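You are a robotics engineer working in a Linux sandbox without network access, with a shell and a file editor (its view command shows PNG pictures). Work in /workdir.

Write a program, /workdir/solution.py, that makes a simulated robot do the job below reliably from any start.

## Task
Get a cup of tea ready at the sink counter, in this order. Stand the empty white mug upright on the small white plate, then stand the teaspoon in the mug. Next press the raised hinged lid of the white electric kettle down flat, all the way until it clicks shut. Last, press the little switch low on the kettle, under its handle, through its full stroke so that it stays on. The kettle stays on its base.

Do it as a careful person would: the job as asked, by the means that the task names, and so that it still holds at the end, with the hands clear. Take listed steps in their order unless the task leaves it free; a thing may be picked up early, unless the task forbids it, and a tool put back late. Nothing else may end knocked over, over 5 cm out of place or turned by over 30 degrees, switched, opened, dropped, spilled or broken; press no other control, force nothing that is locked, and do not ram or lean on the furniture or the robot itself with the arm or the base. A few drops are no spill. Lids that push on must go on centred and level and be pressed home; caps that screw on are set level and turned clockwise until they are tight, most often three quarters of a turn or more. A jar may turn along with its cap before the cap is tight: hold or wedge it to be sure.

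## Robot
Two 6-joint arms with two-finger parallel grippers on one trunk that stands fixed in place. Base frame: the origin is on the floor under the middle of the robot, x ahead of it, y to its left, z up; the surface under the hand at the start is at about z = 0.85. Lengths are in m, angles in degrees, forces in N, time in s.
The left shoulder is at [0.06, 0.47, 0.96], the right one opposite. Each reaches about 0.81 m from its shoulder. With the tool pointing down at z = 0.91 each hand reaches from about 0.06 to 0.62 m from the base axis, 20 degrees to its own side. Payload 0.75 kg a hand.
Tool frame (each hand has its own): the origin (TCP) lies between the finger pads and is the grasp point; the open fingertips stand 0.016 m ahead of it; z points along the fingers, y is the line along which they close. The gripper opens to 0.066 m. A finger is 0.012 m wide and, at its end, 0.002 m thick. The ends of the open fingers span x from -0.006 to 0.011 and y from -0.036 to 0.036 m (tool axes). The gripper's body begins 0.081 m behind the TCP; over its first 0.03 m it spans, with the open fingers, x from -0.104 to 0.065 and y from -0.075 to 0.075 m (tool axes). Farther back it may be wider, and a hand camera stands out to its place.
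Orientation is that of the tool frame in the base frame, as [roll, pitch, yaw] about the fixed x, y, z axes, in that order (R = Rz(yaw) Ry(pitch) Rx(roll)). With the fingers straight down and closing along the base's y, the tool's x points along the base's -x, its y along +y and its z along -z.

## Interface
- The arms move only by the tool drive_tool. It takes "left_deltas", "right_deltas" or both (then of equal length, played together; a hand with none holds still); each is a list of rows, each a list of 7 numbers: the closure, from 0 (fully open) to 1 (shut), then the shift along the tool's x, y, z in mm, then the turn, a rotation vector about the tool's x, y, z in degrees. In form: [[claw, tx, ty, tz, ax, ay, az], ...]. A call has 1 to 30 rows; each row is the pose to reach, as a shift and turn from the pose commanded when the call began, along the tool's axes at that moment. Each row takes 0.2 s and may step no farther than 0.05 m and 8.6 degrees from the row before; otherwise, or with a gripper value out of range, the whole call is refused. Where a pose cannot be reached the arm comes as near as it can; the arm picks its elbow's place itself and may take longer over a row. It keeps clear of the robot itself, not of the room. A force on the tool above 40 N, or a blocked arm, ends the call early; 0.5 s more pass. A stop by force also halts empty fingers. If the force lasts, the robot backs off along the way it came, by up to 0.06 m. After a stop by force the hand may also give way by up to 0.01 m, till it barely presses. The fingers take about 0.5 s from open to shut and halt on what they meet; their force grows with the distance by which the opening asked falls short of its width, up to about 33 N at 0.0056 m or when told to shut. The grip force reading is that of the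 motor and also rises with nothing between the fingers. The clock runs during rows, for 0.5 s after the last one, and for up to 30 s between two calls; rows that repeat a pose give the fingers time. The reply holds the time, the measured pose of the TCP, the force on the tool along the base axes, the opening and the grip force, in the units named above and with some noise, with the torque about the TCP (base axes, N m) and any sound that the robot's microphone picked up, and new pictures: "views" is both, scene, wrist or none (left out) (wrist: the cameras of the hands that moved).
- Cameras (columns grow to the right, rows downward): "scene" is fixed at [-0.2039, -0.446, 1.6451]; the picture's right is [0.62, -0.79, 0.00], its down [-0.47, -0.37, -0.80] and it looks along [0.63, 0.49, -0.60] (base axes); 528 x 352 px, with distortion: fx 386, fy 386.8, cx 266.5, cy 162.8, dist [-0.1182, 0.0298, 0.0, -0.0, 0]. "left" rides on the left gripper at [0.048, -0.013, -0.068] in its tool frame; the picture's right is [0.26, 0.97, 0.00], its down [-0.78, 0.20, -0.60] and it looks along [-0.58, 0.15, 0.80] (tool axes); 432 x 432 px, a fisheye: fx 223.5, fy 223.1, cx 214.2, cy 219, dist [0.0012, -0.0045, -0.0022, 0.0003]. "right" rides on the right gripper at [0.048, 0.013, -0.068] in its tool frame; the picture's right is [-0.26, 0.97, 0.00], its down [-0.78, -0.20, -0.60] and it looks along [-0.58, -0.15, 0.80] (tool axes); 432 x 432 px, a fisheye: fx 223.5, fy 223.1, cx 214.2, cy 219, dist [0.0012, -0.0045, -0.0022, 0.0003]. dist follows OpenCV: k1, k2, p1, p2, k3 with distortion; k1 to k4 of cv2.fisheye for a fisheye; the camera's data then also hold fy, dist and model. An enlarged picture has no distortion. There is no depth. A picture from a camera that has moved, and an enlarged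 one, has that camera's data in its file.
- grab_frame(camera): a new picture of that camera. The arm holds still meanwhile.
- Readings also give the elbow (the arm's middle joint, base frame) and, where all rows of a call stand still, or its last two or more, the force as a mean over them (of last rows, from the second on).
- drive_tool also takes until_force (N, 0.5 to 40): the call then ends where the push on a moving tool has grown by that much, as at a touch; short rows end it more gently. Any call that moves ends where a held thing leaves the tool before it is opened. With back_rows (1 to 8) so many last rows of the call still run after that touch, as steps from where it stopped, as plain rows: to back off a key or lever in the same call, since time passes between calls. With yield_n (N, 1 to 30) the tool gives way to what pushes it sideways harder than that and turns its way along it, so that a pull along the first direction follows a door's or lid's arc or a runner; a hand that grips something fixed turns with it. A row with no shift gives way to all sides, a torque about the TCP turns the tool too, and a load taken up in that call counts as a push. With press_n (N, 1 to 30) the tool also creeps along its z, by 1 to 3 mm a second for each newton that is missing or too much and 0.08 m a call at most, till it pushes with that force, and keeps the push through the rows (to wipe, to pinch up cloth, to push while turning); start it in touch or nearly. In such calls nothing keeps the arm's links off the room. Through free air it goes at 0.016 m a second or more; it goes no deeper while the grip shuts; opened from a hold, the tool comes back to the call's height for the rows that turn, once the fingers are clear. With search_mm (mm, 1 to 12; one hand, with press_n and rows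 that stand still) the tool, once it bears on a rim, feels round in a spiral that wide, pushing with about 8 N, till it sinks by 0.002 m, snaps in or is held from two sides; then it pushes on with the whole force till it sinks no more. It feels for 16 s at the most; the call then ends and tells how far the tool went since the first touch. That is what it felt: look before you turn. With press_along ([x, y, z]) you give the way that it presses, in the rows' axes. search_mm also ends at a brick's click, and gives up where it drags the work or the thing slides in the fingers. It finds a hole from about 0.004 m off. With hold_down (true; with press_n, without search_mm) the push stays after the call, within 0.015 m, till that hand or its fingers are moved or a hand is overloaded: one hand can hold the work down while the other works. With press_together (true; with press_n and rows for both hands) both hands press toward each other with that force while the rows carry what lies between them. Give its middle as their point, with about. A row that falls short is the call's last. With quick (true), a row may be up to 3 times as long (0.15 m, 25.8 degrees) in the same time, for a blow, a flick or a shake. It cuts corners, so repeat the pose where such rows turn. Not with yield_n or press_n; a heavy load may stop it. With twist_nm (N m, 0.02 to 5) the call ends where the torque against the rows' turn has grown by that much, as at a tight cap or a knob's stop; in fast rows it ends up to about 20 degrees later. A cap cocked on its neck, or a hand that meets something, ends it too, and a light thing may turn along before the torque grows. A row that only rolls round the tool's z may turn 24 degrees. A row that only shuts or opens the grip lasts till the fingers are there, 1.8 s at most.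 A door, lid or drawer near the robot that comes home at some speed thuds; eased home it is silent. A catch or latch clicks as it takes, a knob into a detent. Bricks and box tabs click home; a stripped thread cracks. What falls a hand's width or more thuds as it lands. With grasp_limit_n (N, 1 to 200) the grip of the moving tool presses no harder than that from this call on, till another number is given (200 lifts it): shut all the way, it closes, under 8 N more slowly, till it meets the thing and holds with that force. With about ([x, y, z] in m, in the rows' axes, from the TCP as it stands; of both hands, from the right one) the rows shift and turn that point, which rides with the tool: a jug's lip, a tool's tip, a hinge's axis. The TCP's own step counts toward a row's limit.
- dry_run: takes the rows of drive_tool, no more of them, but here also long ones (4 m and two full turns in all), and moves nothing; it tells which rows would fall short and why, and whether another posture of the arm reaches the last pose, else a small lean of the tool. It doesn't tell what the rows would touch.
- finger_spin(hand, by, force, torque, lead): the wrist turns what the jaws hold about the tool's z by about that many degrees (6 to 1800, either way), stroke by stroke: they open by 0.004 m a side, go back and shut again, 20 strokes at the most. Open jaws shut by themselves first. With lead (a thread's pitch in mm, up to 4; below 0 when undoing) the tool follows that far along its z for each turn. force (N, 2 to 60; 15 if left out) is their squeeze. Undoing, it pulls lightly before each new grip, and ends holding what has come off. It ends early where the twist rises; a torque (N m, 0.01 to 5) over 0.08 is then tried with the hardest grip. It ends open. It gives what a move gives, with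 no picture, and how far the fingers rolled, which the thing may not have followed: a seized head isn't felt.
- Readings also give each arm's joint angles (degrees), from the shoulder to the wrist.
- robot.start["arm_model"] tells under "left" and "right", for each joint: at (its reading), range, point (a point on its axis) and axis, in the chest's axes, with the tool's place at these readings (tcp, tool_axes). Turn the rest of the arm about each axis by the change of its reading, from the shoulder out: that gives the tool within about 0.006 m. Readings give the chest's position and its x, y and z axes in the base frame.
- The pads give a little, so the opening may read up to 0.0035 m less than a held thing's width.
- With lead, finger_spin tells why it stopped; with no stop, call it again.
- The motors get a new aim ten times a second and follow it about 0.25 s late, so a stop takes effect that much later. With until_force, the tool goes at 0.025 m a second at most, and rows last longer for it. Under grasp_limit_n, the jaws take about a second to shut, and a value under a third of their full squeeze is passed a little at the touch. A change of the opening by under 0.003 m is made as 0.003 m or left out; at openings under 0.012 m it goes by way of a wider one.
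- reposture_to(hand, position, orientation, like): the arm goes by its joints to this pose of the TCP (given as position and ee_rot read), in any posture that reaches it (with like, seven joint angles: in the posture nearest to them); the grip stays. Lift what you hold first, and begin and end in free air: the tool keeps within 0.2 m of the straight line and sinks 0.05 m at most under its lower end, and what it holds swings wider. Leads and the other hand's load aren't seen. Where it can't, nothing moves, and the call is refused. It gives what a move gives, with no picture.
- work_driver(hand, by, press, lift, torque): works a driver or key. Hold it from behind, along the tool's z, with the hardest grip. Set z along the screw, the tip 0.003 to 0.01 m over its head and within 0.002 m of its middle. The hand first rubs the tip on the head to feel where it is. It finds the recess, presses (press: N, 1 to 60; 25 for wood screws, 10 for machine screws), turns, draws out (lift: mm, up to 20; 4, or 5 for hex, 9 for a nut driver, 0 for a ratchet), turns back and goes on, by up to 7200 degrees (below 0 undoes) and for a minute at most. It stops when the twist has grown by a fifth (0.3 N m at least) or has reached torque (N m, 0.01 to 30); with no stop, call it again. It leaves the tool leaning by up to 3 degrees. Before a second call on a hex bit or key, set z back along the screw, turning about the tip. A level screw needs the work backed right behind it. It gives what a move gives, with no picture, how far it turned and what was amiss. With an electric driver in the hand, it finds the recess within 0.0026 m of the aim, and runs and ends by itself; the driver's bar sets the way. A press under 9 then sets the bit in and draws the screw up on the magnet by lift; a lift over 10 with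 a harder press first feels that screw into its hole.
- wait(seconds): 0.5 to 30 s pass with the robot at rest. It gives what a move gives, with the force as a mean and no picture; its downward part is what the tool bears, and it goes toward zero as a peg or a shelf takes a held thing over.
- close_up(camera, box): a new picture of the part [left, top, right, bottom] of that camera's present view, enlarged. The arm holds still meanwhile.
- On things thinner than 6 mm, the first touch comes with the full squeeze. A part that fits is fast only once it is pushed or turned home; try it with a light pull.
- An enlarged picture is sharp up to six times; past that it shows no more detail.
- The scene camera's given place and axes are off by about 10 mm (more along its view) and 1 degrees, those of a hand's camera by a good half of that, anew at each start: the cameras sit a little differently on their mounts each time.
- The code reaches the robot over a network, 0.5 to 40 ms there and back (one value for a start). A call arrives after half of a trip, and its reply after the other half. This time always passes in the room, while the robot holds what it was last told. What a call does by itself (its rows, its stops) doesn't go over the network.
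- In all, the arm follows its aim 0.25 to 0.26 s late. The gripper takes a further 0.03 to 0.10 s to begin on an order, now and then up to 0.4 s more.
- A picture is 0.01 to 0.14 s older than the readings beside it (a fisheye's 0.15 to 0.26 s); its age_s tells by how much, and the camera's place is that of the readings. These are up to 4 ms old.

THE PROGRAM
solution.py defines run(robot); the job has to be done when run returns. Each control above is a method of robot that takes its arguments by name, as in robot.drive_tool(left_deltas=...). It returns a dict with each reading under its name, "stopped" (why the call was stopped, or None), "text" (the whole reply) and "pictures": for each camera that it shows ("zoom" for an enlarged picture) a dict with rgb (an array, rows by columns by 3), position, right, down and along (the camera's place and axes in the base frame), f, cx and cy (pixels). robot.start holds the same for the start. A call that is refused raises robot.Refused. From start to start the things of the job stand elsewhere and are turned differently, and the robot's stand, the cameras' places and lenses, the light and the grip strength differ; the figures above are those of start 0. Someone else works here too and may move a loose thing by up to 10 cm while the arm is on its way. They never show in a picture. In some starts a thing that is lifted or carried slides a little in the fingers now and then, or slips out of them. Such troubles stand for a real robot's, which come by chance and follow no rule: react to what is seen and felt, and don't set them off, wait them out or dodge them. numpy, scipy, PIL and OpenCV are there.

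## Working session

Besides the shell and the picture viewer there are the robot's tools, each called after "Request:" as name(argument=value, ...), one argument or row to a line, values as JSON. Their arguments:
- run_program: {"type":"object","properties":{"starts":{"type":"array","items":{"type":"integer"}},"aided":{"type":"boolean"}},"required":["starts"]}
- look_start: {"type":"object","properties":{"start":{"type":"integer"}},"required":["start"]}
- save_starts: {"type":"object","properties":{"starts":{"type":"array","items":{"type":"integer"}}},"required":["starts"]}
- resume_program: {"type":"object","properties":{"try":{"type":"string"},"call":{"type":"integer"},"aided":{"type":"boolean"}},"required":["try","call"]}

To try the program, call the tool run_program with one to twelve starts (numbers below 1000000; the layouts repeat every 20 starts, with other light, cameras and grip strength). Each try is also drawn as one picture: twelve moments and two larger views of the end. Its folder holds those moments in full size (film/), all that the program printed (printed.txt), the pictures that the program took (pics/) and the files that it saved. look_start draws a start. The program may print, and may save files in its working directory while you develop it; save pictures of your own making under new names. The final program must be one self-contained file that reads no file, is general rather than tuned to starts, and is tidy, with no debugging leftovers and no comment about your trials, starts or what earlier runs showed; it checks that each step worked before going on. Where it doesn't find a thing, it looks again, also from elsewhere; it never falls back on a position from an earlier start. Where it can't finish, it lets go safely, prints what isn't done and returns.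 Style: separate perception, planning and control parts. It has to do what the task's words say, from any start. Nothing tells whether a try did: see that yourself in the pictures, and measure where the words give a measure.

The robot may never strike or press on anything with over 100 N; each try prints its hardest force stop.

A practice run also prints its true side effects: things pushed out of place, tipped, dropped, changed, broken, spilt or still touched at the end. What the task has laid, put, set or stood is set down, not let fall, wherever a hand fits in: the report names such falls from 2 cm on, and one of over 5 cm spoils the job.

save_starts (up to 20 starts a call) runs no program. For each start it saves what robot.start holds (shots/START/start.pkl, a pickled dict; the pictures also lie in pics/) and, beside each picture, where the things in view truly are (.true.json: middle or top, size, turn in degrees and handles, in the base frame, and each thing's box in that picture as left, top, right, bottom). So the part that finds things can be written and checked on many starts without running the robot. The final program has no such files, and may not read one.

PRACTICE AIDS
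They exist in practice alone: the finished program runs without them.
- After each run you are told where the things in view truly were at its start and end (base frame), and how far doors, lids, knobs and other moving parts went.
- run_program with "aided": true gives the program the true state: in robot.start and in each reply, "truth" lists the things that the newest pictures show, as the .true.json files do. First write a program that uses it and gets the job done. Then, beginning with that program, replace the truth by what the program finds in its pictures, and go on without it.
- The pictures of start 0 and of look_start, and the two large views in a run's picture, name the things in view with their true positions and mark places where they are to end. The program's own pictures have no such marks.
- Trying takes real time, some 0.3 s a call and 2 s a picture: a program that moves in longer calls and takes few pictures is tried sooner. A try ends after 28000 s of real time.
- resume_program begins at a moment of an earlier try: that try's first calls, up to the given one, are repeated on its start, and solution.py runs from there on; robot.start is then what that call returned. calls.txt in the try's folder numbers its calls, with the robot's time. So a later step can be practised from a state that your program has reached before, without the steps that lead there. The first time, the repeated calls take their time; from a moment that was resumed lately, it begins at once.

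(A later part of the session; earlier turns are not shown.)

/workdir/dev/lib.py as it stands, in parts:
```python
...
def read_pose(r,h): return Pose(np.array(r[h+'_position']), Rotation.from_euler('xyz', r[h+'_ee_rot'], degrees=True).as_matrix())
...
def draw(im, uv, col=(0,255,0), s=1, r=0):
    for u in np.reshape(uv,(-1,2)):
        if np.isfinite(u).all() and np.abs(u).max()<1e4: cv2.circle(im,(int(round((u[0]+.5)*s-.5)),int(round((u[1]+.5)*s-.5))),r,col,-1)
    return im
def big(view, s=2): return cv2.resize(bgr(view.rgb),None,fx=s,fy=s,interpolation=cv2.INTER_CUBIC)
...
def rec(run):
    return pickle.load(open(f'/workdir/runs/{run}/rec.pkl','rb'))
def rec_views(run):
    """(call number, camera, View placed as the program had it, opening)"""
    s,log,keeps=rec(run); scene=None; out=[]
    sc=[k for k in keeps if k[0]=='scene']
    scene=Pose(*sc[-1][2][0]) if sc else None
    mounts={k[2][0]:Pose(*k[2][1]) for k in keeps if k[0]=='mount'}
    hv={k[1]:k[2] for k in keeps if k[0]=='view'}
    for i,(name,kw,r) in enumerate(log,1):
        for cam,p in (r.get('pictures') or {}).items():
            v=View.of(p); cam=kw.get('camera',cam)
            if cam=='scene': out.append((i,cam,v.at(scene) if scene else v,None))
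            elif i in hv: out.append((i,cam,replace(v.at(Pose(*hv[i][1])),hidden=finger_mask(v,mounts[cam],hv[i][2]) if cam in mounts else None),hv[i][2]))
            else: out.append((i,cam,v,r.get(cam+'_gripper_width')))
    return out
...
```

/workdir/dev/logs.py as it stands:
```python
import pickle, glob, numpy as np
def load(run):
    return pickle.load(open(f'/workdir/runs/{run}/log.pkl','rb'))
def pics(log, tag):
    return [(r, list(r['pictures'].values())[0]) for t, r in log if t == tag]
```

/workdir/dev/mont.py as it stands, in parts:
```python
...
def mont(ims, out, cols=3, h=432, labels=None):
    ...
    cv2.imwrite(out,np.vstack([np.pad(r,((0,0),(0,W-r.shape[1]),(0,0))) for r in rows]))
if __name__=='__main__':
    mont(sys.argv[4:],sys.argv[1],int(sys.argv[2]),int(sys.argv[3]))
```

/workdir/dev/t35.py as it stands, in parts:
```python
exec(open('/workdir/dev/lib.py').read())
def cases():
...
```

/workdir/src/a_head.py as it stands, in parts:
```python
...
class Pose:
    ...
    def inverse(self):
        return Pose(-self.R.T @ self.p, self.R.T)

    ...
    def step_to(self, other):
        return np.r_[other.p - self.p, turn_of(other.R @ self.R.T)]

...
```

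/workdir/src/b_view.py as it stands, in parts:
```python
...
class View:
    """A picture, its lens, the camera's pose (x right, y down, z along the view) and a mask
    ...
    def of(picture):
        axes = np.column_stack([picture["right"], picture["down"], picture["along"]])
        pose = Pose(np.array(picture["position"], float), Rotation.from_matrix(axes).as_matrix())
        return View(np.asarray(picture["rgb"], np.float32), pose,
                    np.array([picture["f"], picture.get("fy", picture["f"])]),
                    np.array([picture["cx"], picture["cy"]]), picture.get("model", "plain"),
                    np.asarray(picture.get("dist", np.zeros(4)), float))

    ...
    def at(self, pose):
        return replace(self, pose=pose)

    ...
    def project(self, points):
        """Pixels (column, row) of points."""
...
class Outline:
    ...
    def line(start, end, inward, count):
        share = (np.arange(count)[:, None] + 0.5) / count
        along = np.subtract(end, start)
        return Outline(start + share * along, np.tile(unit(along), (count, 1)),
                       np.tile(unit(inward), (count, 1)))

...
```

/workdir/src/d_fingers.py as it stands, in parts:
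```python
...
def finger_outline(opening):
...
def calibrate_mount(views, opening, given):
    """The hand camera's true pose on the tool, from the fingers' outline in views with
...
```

View /workdir/view/a.png

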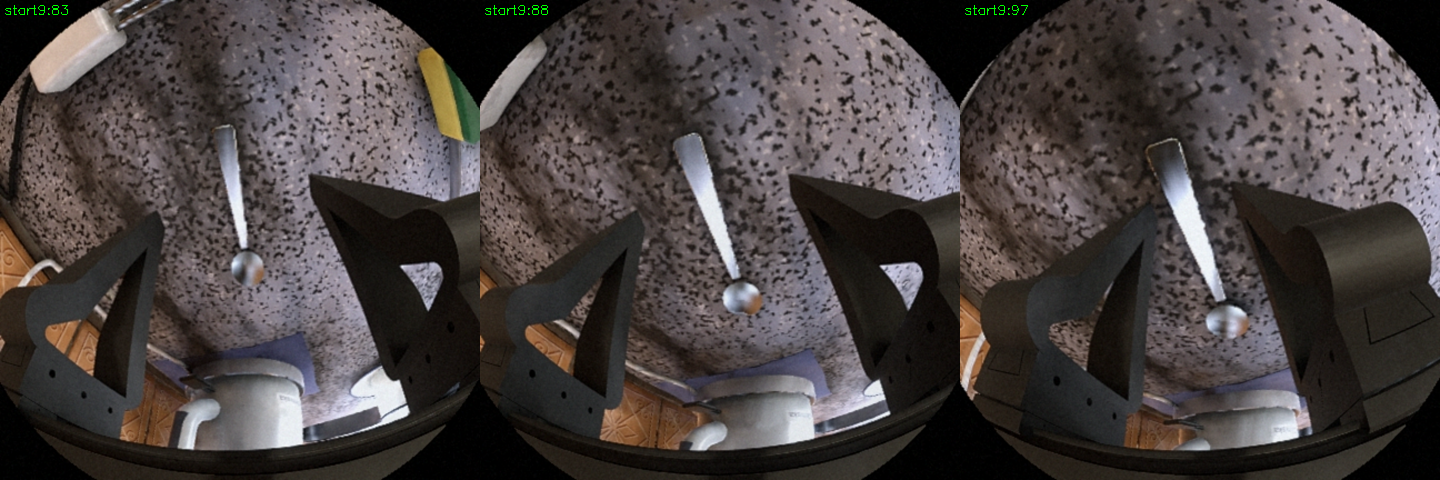

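View /workdir/runs/012_start9/film.png

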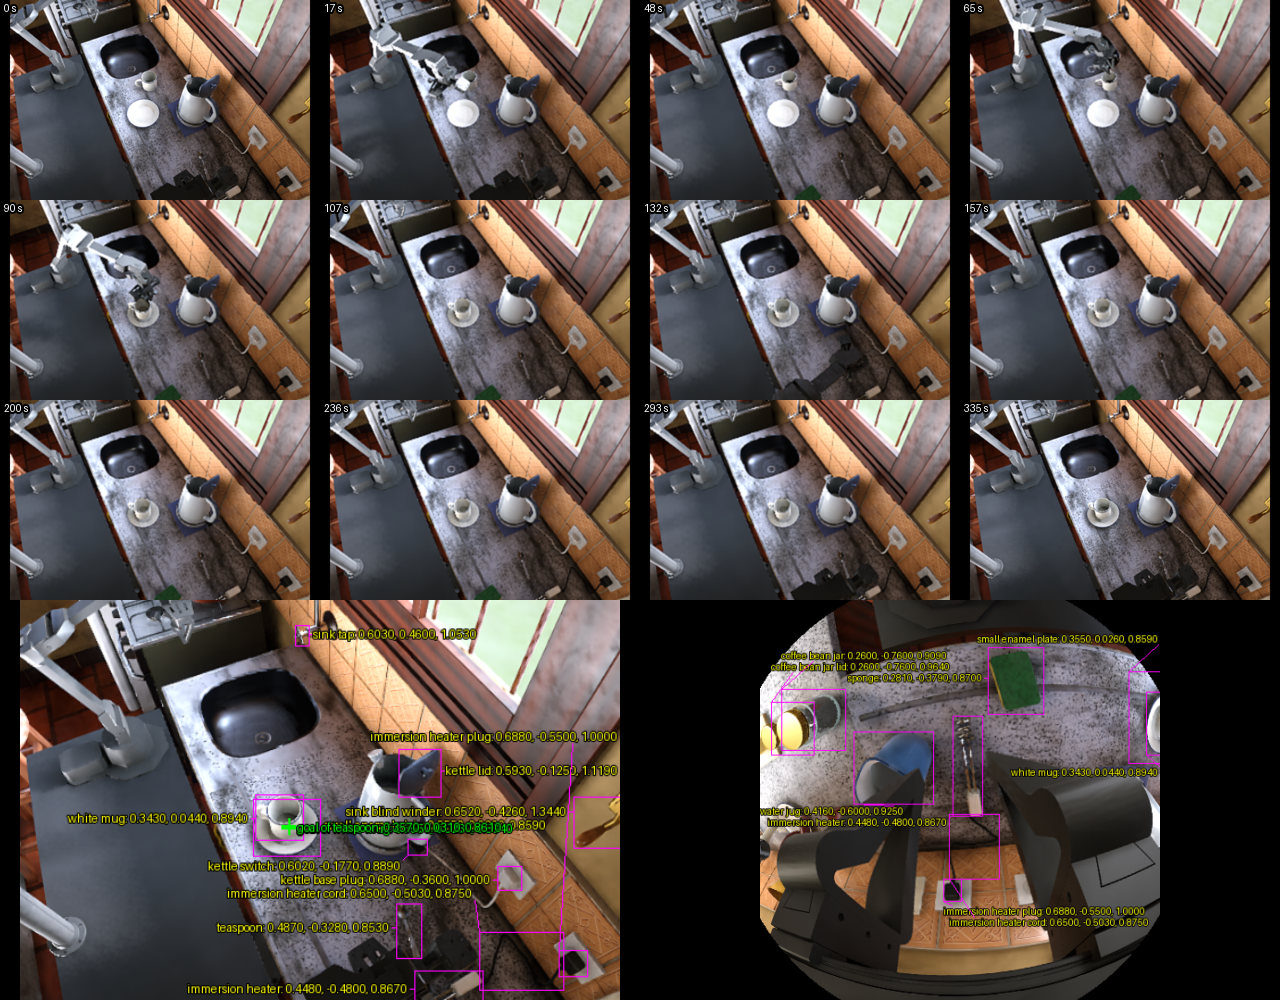

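```bash
cd /workdir; head -14 runs/012_start9/notes.txt; echo; grep -H "mount" runs/01[0-2]_*/notes.txt | cut -c1-170; cat dev/trace.py; cat src/k_scene.py
```

```text
[8] mount [-2.3, 4.3, 4.8, 0.2, 0.2, 1.1]
[16] mount None
[22] scene [5.3, 5.4, -6.7, -0.0, 0.2, -0.8]
[22] find_jug_flank -0.553
[24] refine_kettle P[586.4, -73.5, 850.0]h-81z[0.0, 0.0, 1.0]
[24] find_kettle P[586.4, -73.5, 850.0]h-81z[0.0, 0.0, 1.0]
[24]   rim plate [360.2, 29.4, 850.0] [0.23, 1.0, 1.0]
[24]   rim mug  [0.0, 0.14, 0.16]
[24] find_mug None
[24]   rim mug  [0.0, 0.0, 1.0]
[24] find_mug Mug[465.0, 175.3, 850.0] 170.0
[24]     match 1.52 [0, -1, 0, 0, 0, 1]
[24]     match 1.48 [0, -2, 0, 0, 0, 0]
[24]     match 1.53 [0, 0, 0, 0, 0, 0]

runs/010_start1/notes.txt:[8] mount [1.4, -2.6, -15.6, 0.4, 0.6, 0.0]
runs/010_start1/notes.txt:[16] mount None
runs/010_start10/notes.txt:[8] mount [-4.1, -3.2, 9.3, 0.2, 0.0, -0.4]
runs/010_start10/notes.txt:[16] mount None
runs/010_start15/notes.txt:[8] mount [4.8, -0.9, -6.2, -0.4, 0.5, -0.3]
runs/010_start15/notes.txt:[16] mount [-0.7, -5.0, 1.8, -0.1, 0.3, -0.1]
runs/010_start19/notes.txt:[8] mount [-2.1, 6.9, -8.3, -0.0, 0.0, -0.0]
runs/010_start19/notes.txt:[16] mount [-4.2, -1.4, 5.0, -0.2, -0.0, 0.5]
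runs/010_start3/notes.txt:[8] mount [4.3, 7.8, -0.8, -0.3, -0.4, -0.3]
runs/010_start3/notes.txt:[16] mount [4.1, -0.6, -3.5, -1.2, 0.3, -0.7]
runs/010_start4/notes.txt:[8] mount [-2.1, -5.6, 0.5, -0.1, -0.2, 0.1]
runs/010_start4/notes.txt:[16] mount [-4.8, 5.2, 0.3, -0.2, 0.0, 0.2]
runs/010_start7/notes.txt:[8] mount [-2.4, -0.6, 6.3, 0.5, -0.2, 0.1]
runs/010_start7/notes.txt:[16] mount [-0.5, -0.9, 1.5, -0.5, 0.3, 0.4]
runs/010_start8/notes.txt:[8] mount [-0.5, 4.1, -8.1, -0.0, -0.1, 0.2]
runs/010_start8/notes.txt:[16] mount [-0.0, -0.9, 7.6, -1.0, -0.1, -0.6]
runs/011_start1/notes.txt:[8] mount [1.4, -2.6, -15.6, 0.4, 0.6, 0.0]
runs/011_start1/notes.txt:[16] mount None
runs/011_start10/notes.txt:[8] mount [-4.1, -3.1, 9.3, 0.2, 0.1, -0.4]
runs/011_start10/notes.txt:[16] mount None
runs/011_start15/notes.txt:[8] mount [4.8, -0.9, -6.2, -0.4, 0.4, -0.3]
runs/011_start15/notes.txt:[16] mount [-0.6, -4.9, 1.7, -0.0, 0.2, 0.0]
runs/011_start19/notes.txt:[8] mount [-2.0, 6.8, -8.3, -0.0, -0.1, -0.0]
runs/011_start19/notes.txt:[16] mount [-4.0, -0.9, 4.6, -0.1, -0.1, 0.9]
runs/012_start10/notes.txt:[8] mount [-4.1, -3.1, 9.3, 0.2, 0.1, -0.4]
runs/012_start10/notes.txt:[16] mount None
runs/012_start11/notes.txt:[8] mount [-4.0, 1.8, -6.7, 0.2, -0.1, -0.4]
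runs/012_start11/notes.txt:[16] mount None
runs/012_start12/notes.txt:[8] mount [6.0, 4.2, -5.8, -0.4, 0.2, -0.2]
runs/012_start12/notes.txt:[16] mount [5.5, -0.3, -4.5, -0.2, -0.3, -0.2]
runs/012_start19/notes.txt:[8] mount [-2.0, 6.9, -8.3, -0.1, -0.1, -0.0]
runs/012_start19/notes.txt:[16] mount [-4.1, -1.3, 4.9, -0.2, -0.1, 0.6]
runs/012_start2/notes.txt:[8] mount [3.2, 7.2, -17.1, -0.7, -0.2, -0.1]
runs/012_start2/notes.txt:[16] mount [-0.4, 5.6, 4.5, -0.7, 0.1, 0.2]
runs/012_start9/notes.txt:[8] mount [-2.3, 4.3, 4.8, 0.2, 0.2, 1.1]
runs/012_start9/notes.txt:[16] mount None
# ---- dev tracing (not part of the final program)
def _fmt(x):
    if isinstance(x, Pose): return 'P' + str(np.round(1000 * x.p, 1).tolist()) + 'h%.0f' % heading_of(x.R[:, 0]) + 'z' + str(np.round(x.R[:, 2], 2).tolist())
    if isinstance(x, Mug): return 'Mug%s %s' % (np.round(1000 * x.foot, 1).tolist(), x.handle)
    if isinstance(x, MugMove): return 'Move %s tilt %.0f y%+.0f %s %.0f %.0f m%.2f' % (x.side, angle_between(x.grip.R[:, 2], -UP), np.sign(x.grip.p[1]), 'top' if x.grip.R[0, 0] > 0 else 'und', x.pick_heading, x.place_heading, x.merit)
    if isinstance(x, np.ndarray): return str(np.round(x * (1000 if x.size == 3 else 1), 1).tolist()) if x.size < 7 else 'arr'
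    if isinstance(x, (float, np.floating)): return '%.3g' % x
    if isinstance(x, tuple): return '(' + ', '.join(_fmt(y) for y in x) + ')'
    if isinstance(x, (View, Arm, list)): return type(x).__name__
    return str(x)[:90]
def _trace(owner, name, before=False):
    f = getattr(owner, name) if owner else globals()[name]
    def g(*a, **k):
        if before: note('>', name, *[_fmt(x) for x in a[1:] if isinstance(x, (Trouble, str))])
        out = f(*a, **k)
        if not before: note(name, _fmt(out))
        return out
    setattr(owner, name, g) if owner else globals().__setitem__(name, g)
for _n in ('find_kettle', 'refine_kettle', 'find_jug_flank', 'find_mug', 'find_spoon', 'refind_spoon', 'find_standing_spoon', 'plan_mug_onto_plate', 'plan_lid_push', 'plan_switch_push', 'lid_angle', 'lamp_is_lit'): _trace(None, _n)
for _n in ('stand_mug_on_plate', 'stand_spoon_in_mug', 'shut_lid', 'switch_on', 'recover', 'withdraw'): _trace(Job, _n, True)
def _wrap(owner, name):
    def deco(g):
        f = getattr(owner, name) if owner else globals()[name]
        h = lambda *a, **k: g(f, *a, **k)
        setattr(owner, name, h) if owner else globals().__setitem__(name, h)
    return deco
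_SH = []
@_wrap(None, 'fit_rim')
def _(f, *a, **k):
    out = f(*a, **k); _SH.append(round(float(out[1]), 2)); return out
@_wrap(None, 'find_rim')
def _(f, views, rim, *a, **k):
    del _SH[:]; out = f(views, rim, *a, **k); note('  rim', 'plate' if rim is PLATE_RIM else 'mug', _fmt(out) if rim is PLATE_RIM else '', _SH); return out
@_wrap(None, 'refind_rim')
def _(f, view, rim, guess):
    del _SH[:]; out = f(view, rim, guess); note('held', _fmt(out), 'moved', out and np.round(guess.step_to(out) * [1000, 1000, 1000, 1, 1, 1], 1), max(_SH), len(_SH)); return out
@_wrap(None, 'calibrate_mount')
def _(f, views, opening, given):
    out = f(views, opening, given); note('mount', out and np.round(given.step_to(out) * [1000, 1000, 1000, 1, 1, 1], 1)); return out
_N = [0]
@_wrap(CounterMap, 'locate')
def _(f, *a, **k):
    out = f(*a, **k); _N[0] = out and len(out.points); return out
@_wrap(SceneCamera, 'map_counter')
def _(f, s, *a):
    out = f(s, *a); keep('scene', s.view.pose); note('scene', np.round(s.given_pose.step_to(s.view.pose) * [1000, 1000, 1000, 1, 1, 1], 1)); return out
@_wrap(Arm, 'sight')
def _(f, a, *r, **k):
    before = a.pose; v = f(a, *r, **k); keep('view', a.side, v.pose, a.opening); keep('mount', a.side, a.mount)
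    note('  sight', a.side[0], _N[0], np.round(before.step_to(a.pose) * [1000, 1000, 1000, 1, 1, 1]).astype(int), 'tip', np.round(1000 * a.pose.apply(FINGERTIP)).astype(int), 'open %.1f' % (1000 * a.opening)); return v
@_wrap(Arm, 'press_down')
def _(f, a, *r, **k):
    z = []; g = a.glide
    def glide(*x): g(*x); z.append('%.1f/%.0f%s' % (1000 * (a.pose.apply(FINGERTIP)[2] - COUNTER_Z), a.reply[a.side + '_wrist_force'][2], '*' if a.reply.get('heard') else ''))
    z0 = a.pose.apply(FINGERTIP)[2]; a.glide = glide
    try: return f(a, *r, **k)
    finally: del a.glide; note('press %.1f' % (1000 * (z0 - COUNTER_Z)), ' '.join(z))
@_wrap(Arm, '_send')
def _(f, a, rows, **k):
    f(a, rows, **k)
    if a.reply.get('heard') or a.reply['stopped']: note('!!', a.reply.get('heard'), a.reply['stopped'])
@_wrap(None, 'best_match')
def _(f, views, guesses, *a, **k):
    out = f(views, guesses, *a, **k)
    if len(guesses) != 90: note('    match %.2f' % out[0], np.round(guesses[len(guesses) // 2].step_to(out[1]) * [1000, 1000, 1000, 1, 1, 1]).astype(int))
    return out
@_wrap(Job, 'lying_spoon_in')
def _(f, s, views):
    out = f(s, views)
    if out: keep('spoon', out)
    return out
@_wrap(Job, 'plan_spoon')
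def _(f, s):
    p = f(s); note('pick', p.side, 'm%.2f' % p.merit, 'skew %.0f' % wrap(heading_of(np.cross(p.pose.R[:, 1], UP)) - heading_of(s.spoon.R[:, 0])), 'pitch %.0f' % angle_between(p.pose.R[:, 2], -UP), np.round(joints_for(p.side, p.pose))); return p
# ======================================================================================
# Perception: the fixed camera
# ======================================================================================


def box_around(place, reach, height=0.0):
    return np.array([place + [x, y, z] for x in (-reach, reach) for y in (-reach, reach)
                     for z in (0.0, height)])


class SceneCamera:
    def __init__(self, robot):
        self.robot = robot
        self.view = View.of(robot.start["pictures"]["scene"])
        self.given_pose = self.view.pose

    def picture(self):
        return View.of(self.robot.grab_frame(camera="scene")["pictures"]["scene"]).at(self.view.pose)

    def close_up(self, points):
        """An enlarged view that holds these points."""
        pixels = self.view.project(points)
        low = np.clip(pixels.min(axis=0), 0, self.view.size - 20)
        high = np.clip(pixels.max(axis=0), low + 20, self.view.size)
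        reply = self.robot.close_up(camera="scene", box=[int(v) for v in (*low, *high)])
        return View.of(reply["pictures"]["zoom"]).at(self.view.pose)

    def tiles(self):
        """Close-ups that cover the counter between them."""
        return [self.close_up(box_around(MAP_MIDDLE + [0, y, 0], 0.16)) for y in (-0.27, 0, 0.25)]

    def map_counter(self, tiles, hand_views):
        """Puts this camera's pose right by the hands' views and gives the map of the tiles."""
        for _ in range(2):
            counter = CounterMap([tile.at(self.view.pose) for tile in tiles])
            pairs = [(counter.locate(view), view.pose) for view in hand_views]
            pairs = [pair for pair in pairs if pair[0] is not None]
            if pairs:
                self.view = self.view.at(level_scene(self.view.pose, self.given_pose, *zip(*pairs)))
        return CounterMap([tile.at(self.view.pose) for tile in tiles])
```

```bash
cd /workdir; cat > dev/t40.py <<'EOF'
exec(open('/workdir/dev/lib.py').read())
def hand_views(run, side):
    s,log,keeps=rec(run)
    vs=[View.of(s['pictures'][side])]
    for name,kw,r in log[:16]:
        if name=='grab_frame' and kw['camera']==side: vs.append(View.of(r['pictures'][side]))
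    given=read_pose(s,side).inverse()@vs[0].pose
    return vs, s[side+'_gripper_width'], given
if __name__=='__main__':
    ims=[];lab=[]
    for a in sys.argv[1:]:
        run,side=a.split(':'); vs,op,given=hand_views(run,side)
        m=calibrate_mount(vs,op,given); print(a,len(vs),op,m and np.round(given.step_to(m)*[1000,1000,1000,1,1,1],1))
        mean=replace(vs[0],rgb=np.clip(np.mean([v.rgb for v in vs],axis=0)*1.6,0,255))
        im=big(mean,3); o=finger_outline(op)
        draw(im,vs[0].at(given).project(o.points),(0,0,255),3,1)
        if m: draw(im,vs[0].at(m).project(o.points),(0,255,0),3,1)
        ims.append(im[300:1200]); lab.append(a)
    mont(ims,'/workdir/view/a.png',2 if len(ims)>1 else 1,900,lab)
EOF
cat dev/mont.py; rm -f view/a.png; python3 dev/t40.py 012_start9:right 012_start9:left 012_start10:left 012_start11:left
```

```text
import sys, cv2, numpy as np
def mont(ims, out, cols=3, h=432, labels=None):
    t=[]
    for i,im in enumerate(ims):
        if isinstance(im,str): lab=im.split('/')[-1]; im=cv2.imread(im)
        else: lab=labels[i] if labels else str(i)
        if im.ndim==2: im=cv2.cvtColor(im,cv2.COLOR_GRAY2BGR)
        s=h/im.shape[0]; im=cv2.resize(im,None,fx=s,fy=s,interpolation=cv2.INTER_AREA if s<1 else cv2.INTER_CUBIC)
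        im=im.copy(); cv2.putText(im,str(lab),(4,14),0,0.45,(0,255,0),1); t.append(im)
    rows=[np.hstack(t[i:i+cols]) for i in range(0,len(t),cols)]
    W=max(r.shape[1] for r in rows)
    cv2.imwrite(out,np.vstack([np.pad(r,((0,0),(0,W-r.shape[1]),(0,0))) for r in rows]))
if __name__=='__main__':
    mont(sys.argv[4:],sys.argv[1],int(sys.argv[2]),int(sys.argv[3]))
012_start9:right 3 0.0659 [-2.3  4.3  4.8  0.2  0.2  1.1]
012_start9:left 3 0.0659 None
012_start10:left 3 0.066 None
012_start11:left 3 0.0659 None
```

View /workdir/view/a.png

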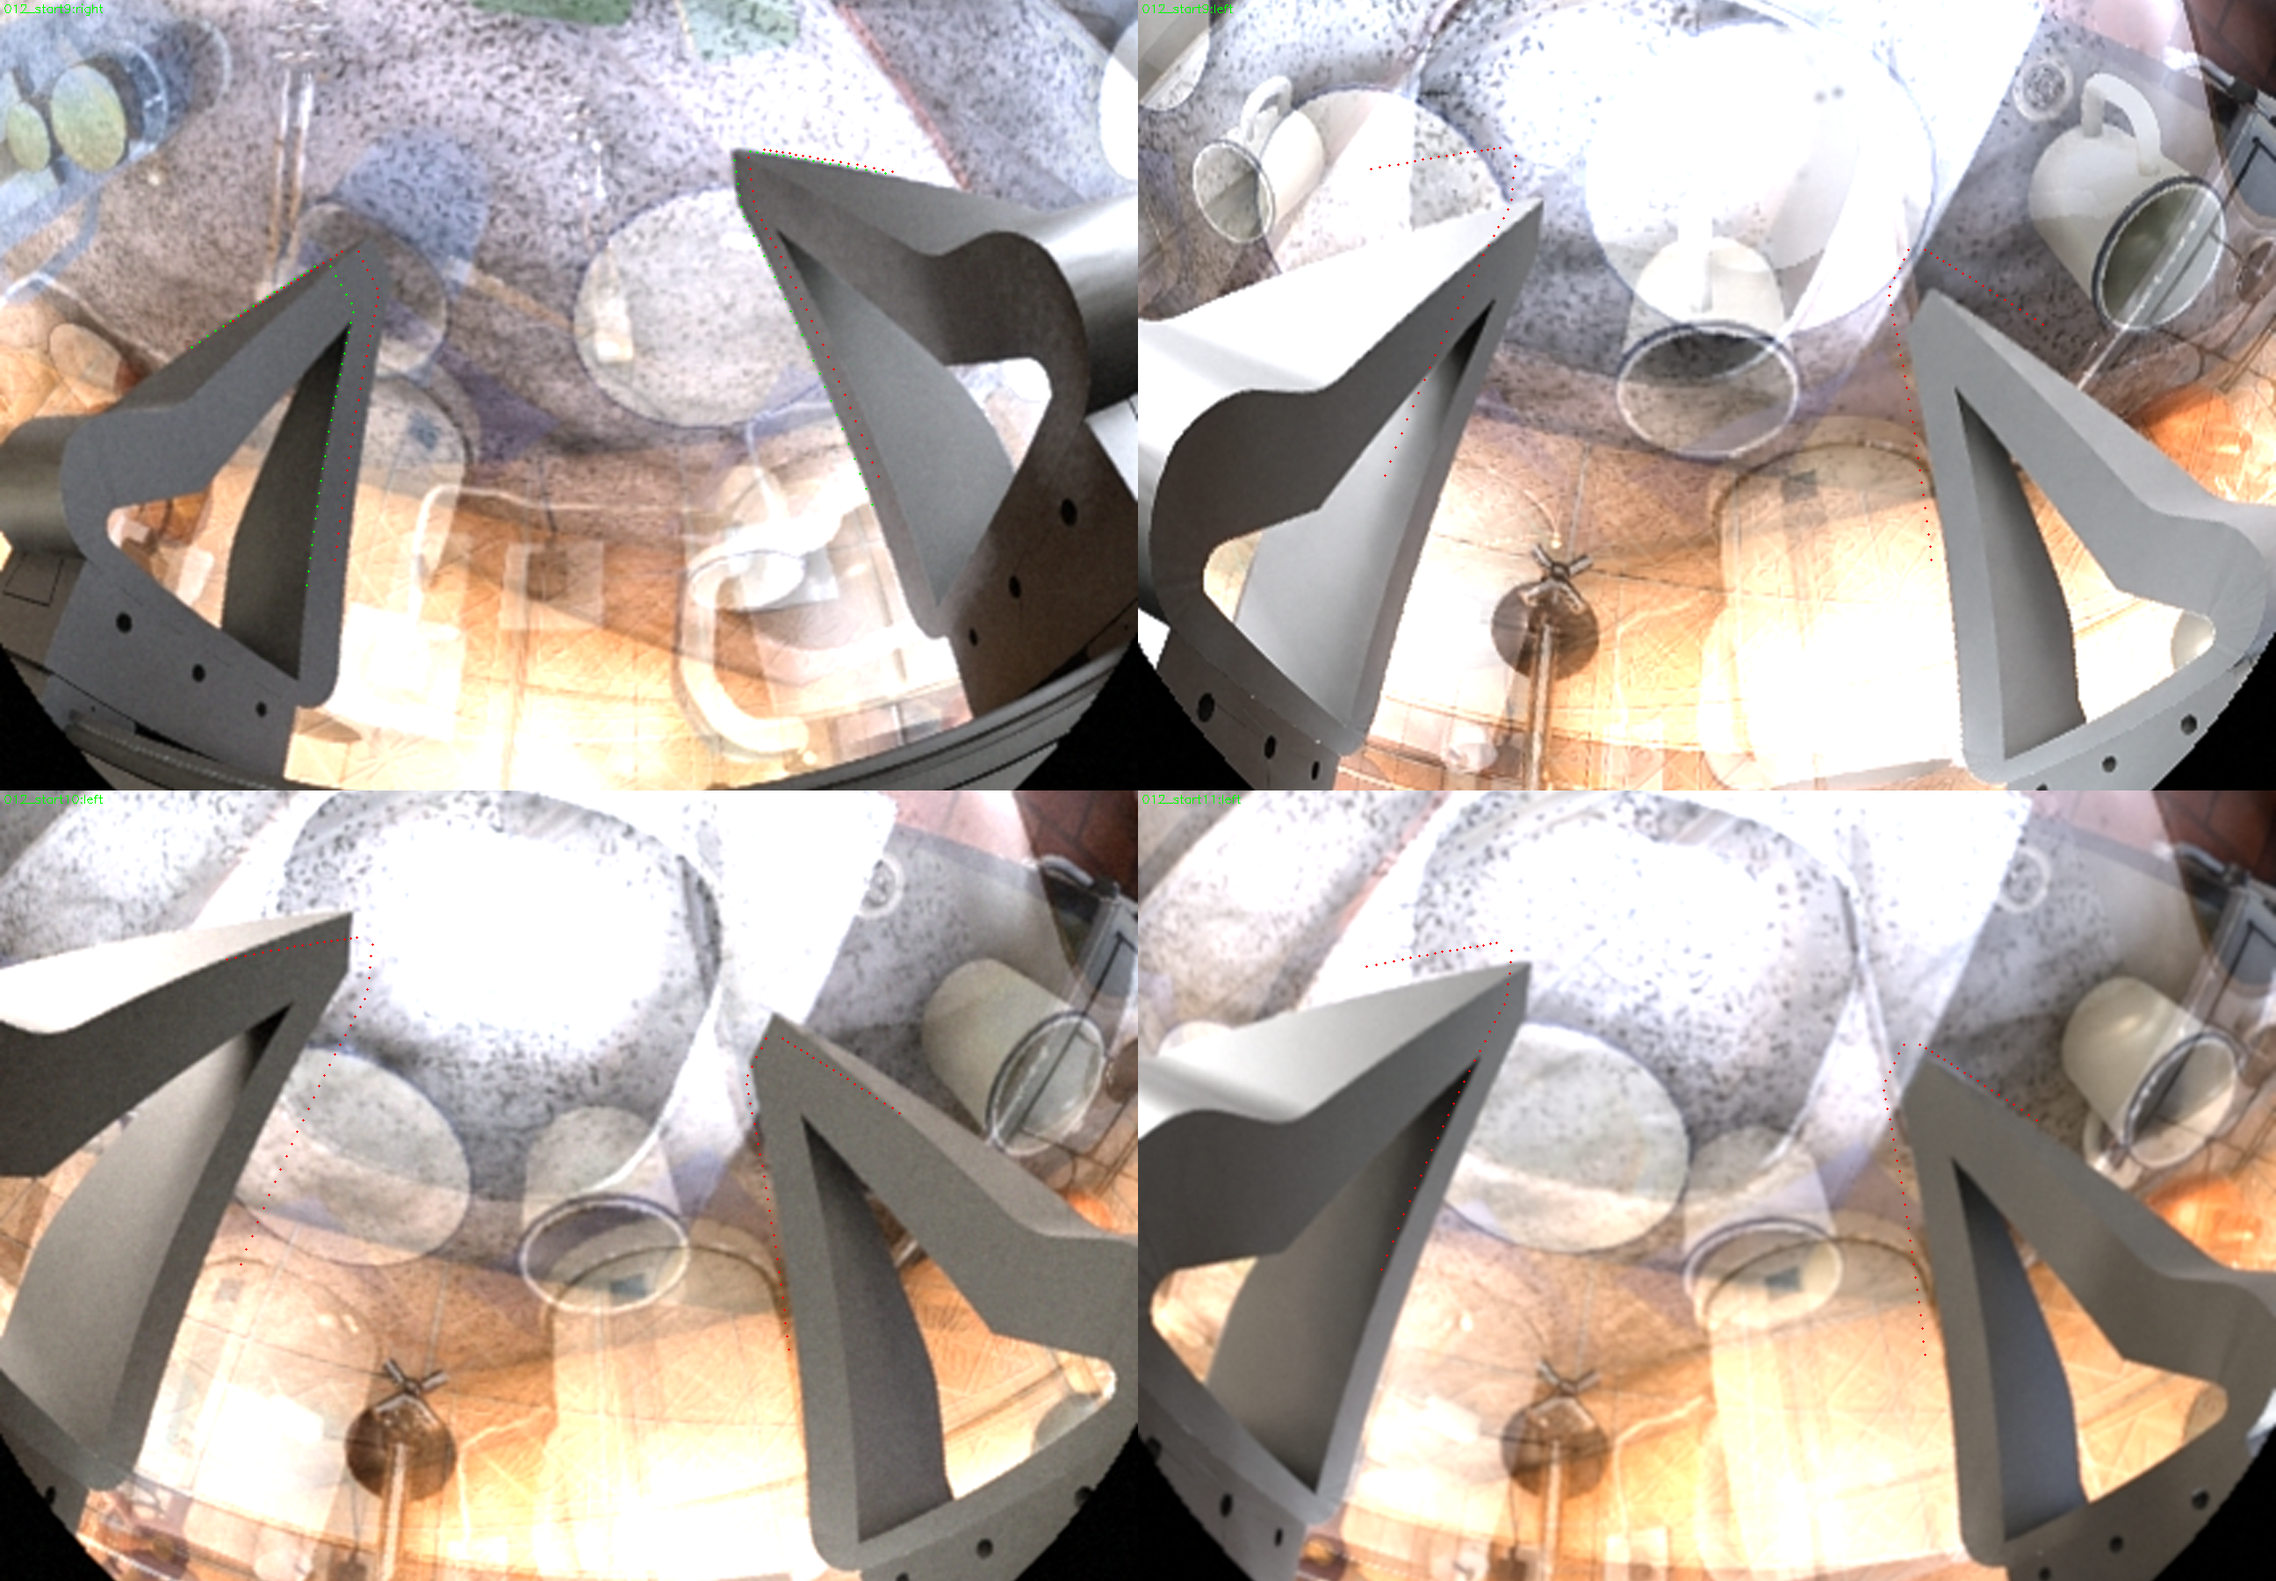

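```bash
cd /workdir; sed -n 1,200p src/b_view.py
```

```text
# ======================================================================================
# Perception: pictures
# ======================================================================================

FISHEYE_FIELD = 60.0


@dataclass(frozen=True)
class View:
    """A picture, its lens, the camera's pose (x right, y down, z along the view) and a mask
    of the part that the hand's own fingers hide."""
    rgb: np.ndarray
    pose: Pose
    focal: np.ndarray
    centre: np.ndarray
    model: str
    dist: np.ndarray
    hidden: np.ndarray = None

    @staticmethod
    def of(picture):
        axes = np.column_stack([picture["right"], picture["down"], picture["along"]])
        pose = Pose(np.array(picture["position"], float), Rotation.from_matrix(axes).as_matrix())
        return View(np.asarray(picture["rgb"], np.float32), pose,
                    np.array([picture["f"], picture.get("fy", picture["f"])]),
                    np.array([picture["cx"], picture["cy"]]), picture.get("model", "plain"),
                    np.asarray(picture.get("dist", np.zeros(4)), float))

    @property
    def size(self):
        return np.array(self.rgb.shape[1::-1])

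    @property
    def grey(self):
        return self.rgb.mean(axis=2)

    def at(self, pose):
        return replace(self, pose=pose)

    def _stretch(self, r):
        k = self.dist
        if self.model == "fisheye":
            return 1 + k[0] * r**2 + k[1] * r**4 + k[2] * r**6 + k[3] * r**8
        r = np.minimum(r, 1.5)
        return 1 + k[0] * r**2 + k[1] * r**4

    def project(self, points):
        """Pixels (column, row) of points."""
        q = (np.asarray(points) - self.pose.p) @ self.pose.R
        off = np.maximum(np.hypot(q[..., 0], q[..., 1]), 1e-9)
        if self.model == "fisheye":
            r = np.minimum(np.arctan2(off, q[..., 2]), 1.6)
        else:
            r = off / np.maximum(q[..., 2], 1e-6)
        return self.centre + self.focal * q[..., :2] * (r * self._stretch(r) / off)[..., None]

    def rays(self, pixels):
        q = (np.asarray(pixels) - self.centre) / self.focal
        seen = np.maximum(np.linalg.norm(q, axis=-1), 1e-9)
        r = seen
        for _ in range(8):
            r = seen / self._stretch(r)
        off = r if self.model == "fisheye" else np.arctan(r)
        local = np.concatenate([q * (np.sin(off) / seen)[..., None], np.cos(off)[..., None]], -1)
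        return local @ self.pose.R.T

    def on_level(self, pixels, z=COUNTER_Z):
        """Where the rays of these pixels meet the level plane at height z."""
        rays = self.rays(pixels)
        return self.pose.p + rays * ((z - self.pose.p[2]) / rays[..., 2])[..., None]

    def shows(self, pixels, margin=2):
        inside = ((pixels >= margin) & (pixels <= self.size - 1 - margin)).all(axis=-1)
        if self.model == "fisheye":
            off = np.linalg.norm((pixels - self.centre) / self.focal, axis=-1)
            inside &= off < np.radians(FISHEYE_FIELD)
        if self.hidden is not None:
            inside &= sample(self.hidden, pixels) < 0.5
        return inside

    def pixel_size(self, point):
        return float(np.linalg.norm(point - self.pose.p) / self.focal[0])


def sample(image, pixels):
    """Interpolated values of an image at an array of (column, row) places."""
    pixels = np.asarray(pixels, np.float32)
    flat = pixels.reshape(-1, 2)
    grid = np.zeros((-(-len(flat) // 1024) * 1024, 2), np.float32)
    grid[:len(flat)] = flat
    values = cv2.remap(image, grid.reshape(-1, 1024, 2), None, cv2.INTER_LINEAR,
                       borderMode=cv2.BORDER_REPLICATE)
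    return values.reshape(len(grid), -1)[:len(flat)].reshape(pixels.shape[:-1] + image.shape[2:])


def blur(image, sigma):
    return cv2.GaussianBlur(np.asarray(image, np.float32), (0, 0), sigma)


def masked_blur(image, mask, sigma):
    return blur(image * mask, sigma) / np.maximum(blur(mask, sigma), 1e-3)


def damped(misfits):
    """Misfits, made so that a least-squares fit pays little heed to the large ones."""
    return np.sign(misfits) * np.sqrt(np.log1p(misfits**2))


def peak_offset(before, at, after):
    """Offset of the top of the parabola through three neighbouring values."""
    return np.clip(0.5 * (before - after) / np.minimum(before - 2 * at + after, -1e-9), -1, 1)


@dataclass(frozen=True)
class Grid:
    """A level raster; rows run along x and columns along y."""
    low: tuple
    high: tuple
    cell: float

    @staticmethod
    def around(place, reach, cell=0.001):
        return Grid(place[:2] - reach, place[:2] + reach + cell / 2, cell)

    def points(self, z=COUNTER_Z):
        x, y = (np.arange(a, b, self.cell) for a, b in zip(self.low, self.high))
        return np.stack(np.broadcast_arrays(x[:, None], y[None, :], z), axis=-1)

    def place(self, index, z=COUNTER_Z):
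        xy = np.asarray(self.low) + self.cell * np.asarray(index, float)
        return np.concatenate([xy, np.full(xy.shape[:-1] + (1,), z)], axis=-1)


def rectify(views, points):
    """The colours that the views show at these points, and the mask of those shown."""
    total = np.zeros(points.shape, np.float32)
    weights = np.zeros(points.shape[:-1], np.float32)
    for view in views:
        pixels = view.project(points)
        inset = np.minimum(pixels, view.size - pixels).min(axis=-1)
        weight = view.shows(pixels) * np.clip(inset, 1, 30).astype(np.float32)
        total += weight[..., None] * sample(view.rgb, pixels)
        weights += weight
    return total / np.maximum(weights, 1e-6)[..., None], weights > 0


@dataclass(frozen=True)
class Outline:
    """Points on a thing's edges, each with the edge's direction and a step into the thing."""
    points: np.ndarray
    along: np.ndarray
    inward: np.ndarray

    @staticmethod
    def line(start, end, inward, count):
        share = (np.arange(count)[:, None] + 0.5) / count
        along = np.subtract(end, start)
        return Outline(start + share * along, np.tile(unit(along), (count, 1)),
                       np.tile(unit(inward), (count, 1)))

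    @staticmethod
    def circle(radius, height=0.0, count=96):
        out = level(np.arange(count) * 360.0 / count)
        return Outline(radius * out + height * UP, np.cross(UP, out), -out)

    @staticmethod
    def tube(path, radius, eye, count):
        """Both edges, seen from eye, of a tube along a path of (x, z) places."""
        path = np.insert(np.asarray(path, float), 1, 0.0, axis=1)
        length = np.r_[0, np.cumsum(np.linalg.norm(np.diff(path, axis=0), axis=1))]
        at = np.linspace(0, length[-1], count)
        middle = np.column_stack([np.interp(at, length, column) for column in path.T])
        along = unit(np.gradient(middle, axis=0))
        out = unit(np.cross(along, middle - eye))
        return Outline.join([Outline(middle + s * radius * out, along, -s * out) for s in (1, -1)])

    @staticmethod
    def join(parts):
        return Outline(*(np.vstack([getattr(part, name) for part in parts])
                         for name in ("points", "along", "inward")))

    def only(self, keep):
        return Outline(self.points[keep], self.along[keep], self.inward[keep])

    def placed(self, pose):
        return Outline(pose.apply(self.points), self.along @ pose.R.T, self.inward @ pose.R.T)

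    def in_view(self, view):
        """The points' pixels and the edges' normals there, which point out of the thing."""
        pixels = view.project(self.points)
        tangent = unit(view.project(self.points + 1e-4 * self.along) - pixels + 1e-12)
        normal = np.stack([-tangent[:, 1], tangent[:, 0]], axis=1)
        into = ((view.project(self.points + 1e-4 * self.inward) - pixels) * normal).sum(axis=1)
        return pixels, normal * np.where(into > 0, -1, 1)[:, None]


def profiles(image, pixels, normals, reach):
    """Offsets along the normals, and the image's change over 2 px there, evened out sideways."""
    offsets = np.arange(-reach - 1, reach + 1.01, 0.25)
    across = pixels[:, None] + offsets[:, None] * normals[:, None]
```

```bash
cd /workdir; cat > dev/t41.py <<'EOF'
exec(open('/workdir/dev/t40.py').read().split("if __name__")[0])
ims=[];lab=[]
for a in ['012_start10:right','012_start12:left','010_start3:right','010_start4:left']:
    run,side=a.split(':'); vs,op,given=hand_views(run,side); m=calibrate_mount(vs,op,given)
    mean=replace(vs[0],rgb=np.mean([v.rgb for v in vs],axis=0)).at(m)
    for sd in (1,-1):
        x,d=np.meshgrid(np.arange(-0.035,0.035,0.0002),np.arange(-0.005,0.095,0.0002))
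        P=np.stack([x,sd*(op/2+0.098*d),0.016-d],-1)
        uv=mean.project(P).astype(np.float32)
        im=cv2.remap(bgr(255*(mean.rgb/255)**0.6),uv[...,0],uv[...,1],cv2.INTER_CUBIC)
        for k in range(-30,31,10): cv2.line(im,(175+5*k,0),(175+5*k,6),(0,0,255),1)
        for k in range(0,91,10):
            cv2.line(im,(0,25+5*k),(8,25+5*k),(0,0,255),1); cv2.putText(im,str(k),(10,29+5*k),0,0.35,(0,0,255),1)
        ims.append(im); lab.append(a+str(sd))
mont(ims,'/workdir/view/a.png',4,600,lab)
EOF
rm -f view/a.png; python3 dev/t41.py
```

```text
(no output)
```

View /workdir/view/a.png

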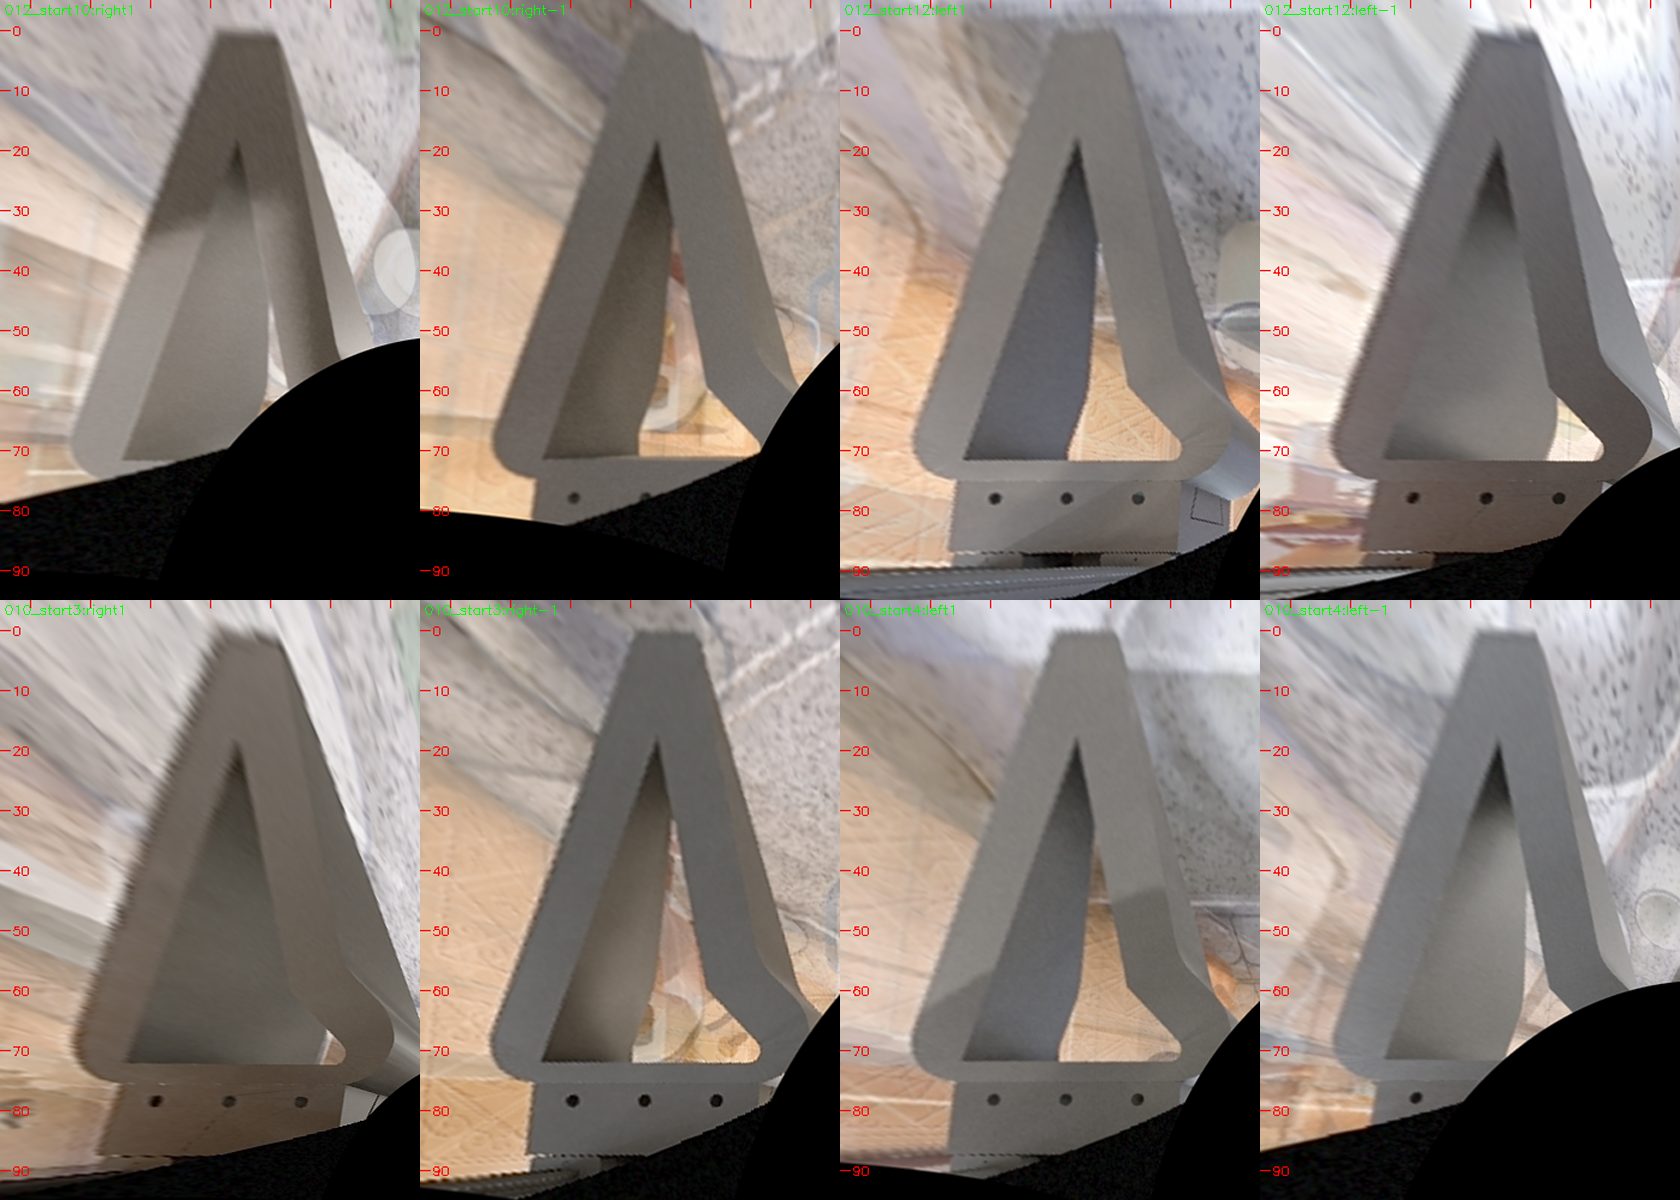

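```bash
cd /workdir; sed -n 200,285p src/b_view.py; grep -n "steepest_rise\|finger_edges\|finger_outline" src/*.py
```

```text
    across = pixels[:, None] + offsets[:, None] * normals[:, None]
    along = normals[:, None, ::-1] * [1, -1]
    profile = np.mean([sample(image, across + k * along) for k in (-3, -1.5, 0, 1.5, 3)], axis=0)
    return offsets[4:-4], profile[:, 8:] - profile[:, :-8]


def strongest(strength, offsets, pixels, normals):
    best = strength.argmax(axis=1)
    inner = (best > 0) & (best < len(offsets) - 1)
    return pixels + offsets[best, None] * normals, strength.max(axis=1) * inner


def steepest_rise(image, pixels, normals, reach):
    """Where a grey image rises most steeply along each normal, and by how much."""
    offsets, change = profiles(image, pixels, normals, reach)
    return strongest(change, offsets, pixels, normals)


def strongest_change(colours, pixels, normals, reach):
    """Where the colour changes most along each normal, and by how much."""
    offsets, change = profiles(colours, pixels, normals, reach)
    return strongest(np.linalg.norm(change, axis=-1), offsets, pixels, normals)


def contrast(image, view, outline, gap):
    """How much higher the image is just inside than just outside each point of an outline."""
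    pixels, normals = outline.in_view(view)
    step = normals * max(1.0, gap / view.pixel_size(outline.points[0]))
    change = sample(image, pixels - step) - sample(image, pixels + step)
    change[~view.shows(pixels)] = 0
    return change


def edge_evidence(colours, view, outline, gap):
    """How many of an outline's points lie on a steady change of colour."""
    if len(outline.points) == 0:
        return 0.0
    change = ndimage.uniform_filter1d(contrast(colours, view, outline, gap), 7, axis=0)
    return float(np.minimum(np.linalg.norm(change, axis=1) / 0.45, 1).sum())


def fit_on_counter(views, edges_from, guess, reach):
    """Slides and swings a thing until its edges, as edges_from(eye) gives them, lie on those
    in the views. Gives its pose and the share of the edges in view that agree."""
    colours = [blur(np.log(view.rgb + 15), 0.6) for view in views]
    step = np.zeros(3)

    def measure(image, view, width):
        pose = guess.slid(*step)
        outline = edges_from(pose.inverse().apply(view.pose.p))
        pixels, normals = outline.placed(pose).in_view(view)
        size = view.pixel_size(pose.apply(outline.points.mean(axis=0)))
        edges, change = strongest_change(image, pixels, normals, max(2.0, width / size))
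        seen = view.shows(pixels) & (change > 0.12)
        return view, outline.points[seen], edges[seen], normals[seen] * size, view.shows(pixels)

    def misfit(x):
        off = [((view.project(guess.slid(*x).apply(points)) - edges) * normals).sum(axis=1)
               for view, points, edges, normals, _ in found]
        return np.r_[damped(np.concatenate(off) / 0.0008), x / [0.02, 0.02, 15.0]]

    for width in reach * np.array([1.0, 1.0, 0.7, 0.5]):
        found = [measure(image, view, width) for image, view in zip(colours, views)]
        step = least_squares(misfit, step, x_scale=[0.001, 0.001, 1], ftol=1e-4).x
    agree = (np.abs(misfit(step)[:-3]) < damped(2.0)).sum()
    shown = [part[-1] for part in found]
    return guess.slid(*step), agree / max(np.concatenate(shown).sum(), 0.6 * len(shown[0]))


def overlaps_body(points, eye, radii, heights):
    """Whether the line of sight to each point meets an upright round body at the origin."""
    z = np.linspace(heights[0], heights[-1], 24)
    axis = z[:, None] * UP - eye
    sight = unit(points - eye)
    rise = np.where(np.abs(sight[:, 2:]) < 0.05, 0.05, sight[:, 2:])
    cut = eye + sight[:, None] * (axis[:, 2] / rise)[..., None]
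    radius = np.interp(z, heights, radii)
    through = np.linalg.norm(cut[..., :2], axis=-1) < radius
    nearest = eye + sight * (-(sight[:, :2] @ eye[:2]) / (sight[:, :2]**2).sum(axis=1))[:, None]
    beside = np.hypot(*nearest[:, :2].T) < np.interp(nearest[:, 2], heights, radii, 0, 0)
    return through.any(axis=1) | beside


src/b_view.py:212:def steepest_rise(image, pixels, normals, reach):
src/d_fingers.py:9:def finger_edges(opening, side):
src/d_fingers.py:17:def finger_outline(opening):
src/d_fingers.py:20:        (back, front, outer), runs = finger_edges(opening, side)
src/d_fingers.py:32:        corners, runs = finger_edges(opening, side)
src/d_fingers.py:45:    outline = finger_outline(opening)
src/d_fingers.py:58:        edges, rise = steepest_rise(blur(grey, 0.7), pixels, normals, reach)
src/e_things.py:57:        edges, drop = steepest_rise(-grey, pixels, normals, max(2.0, width / size))
```

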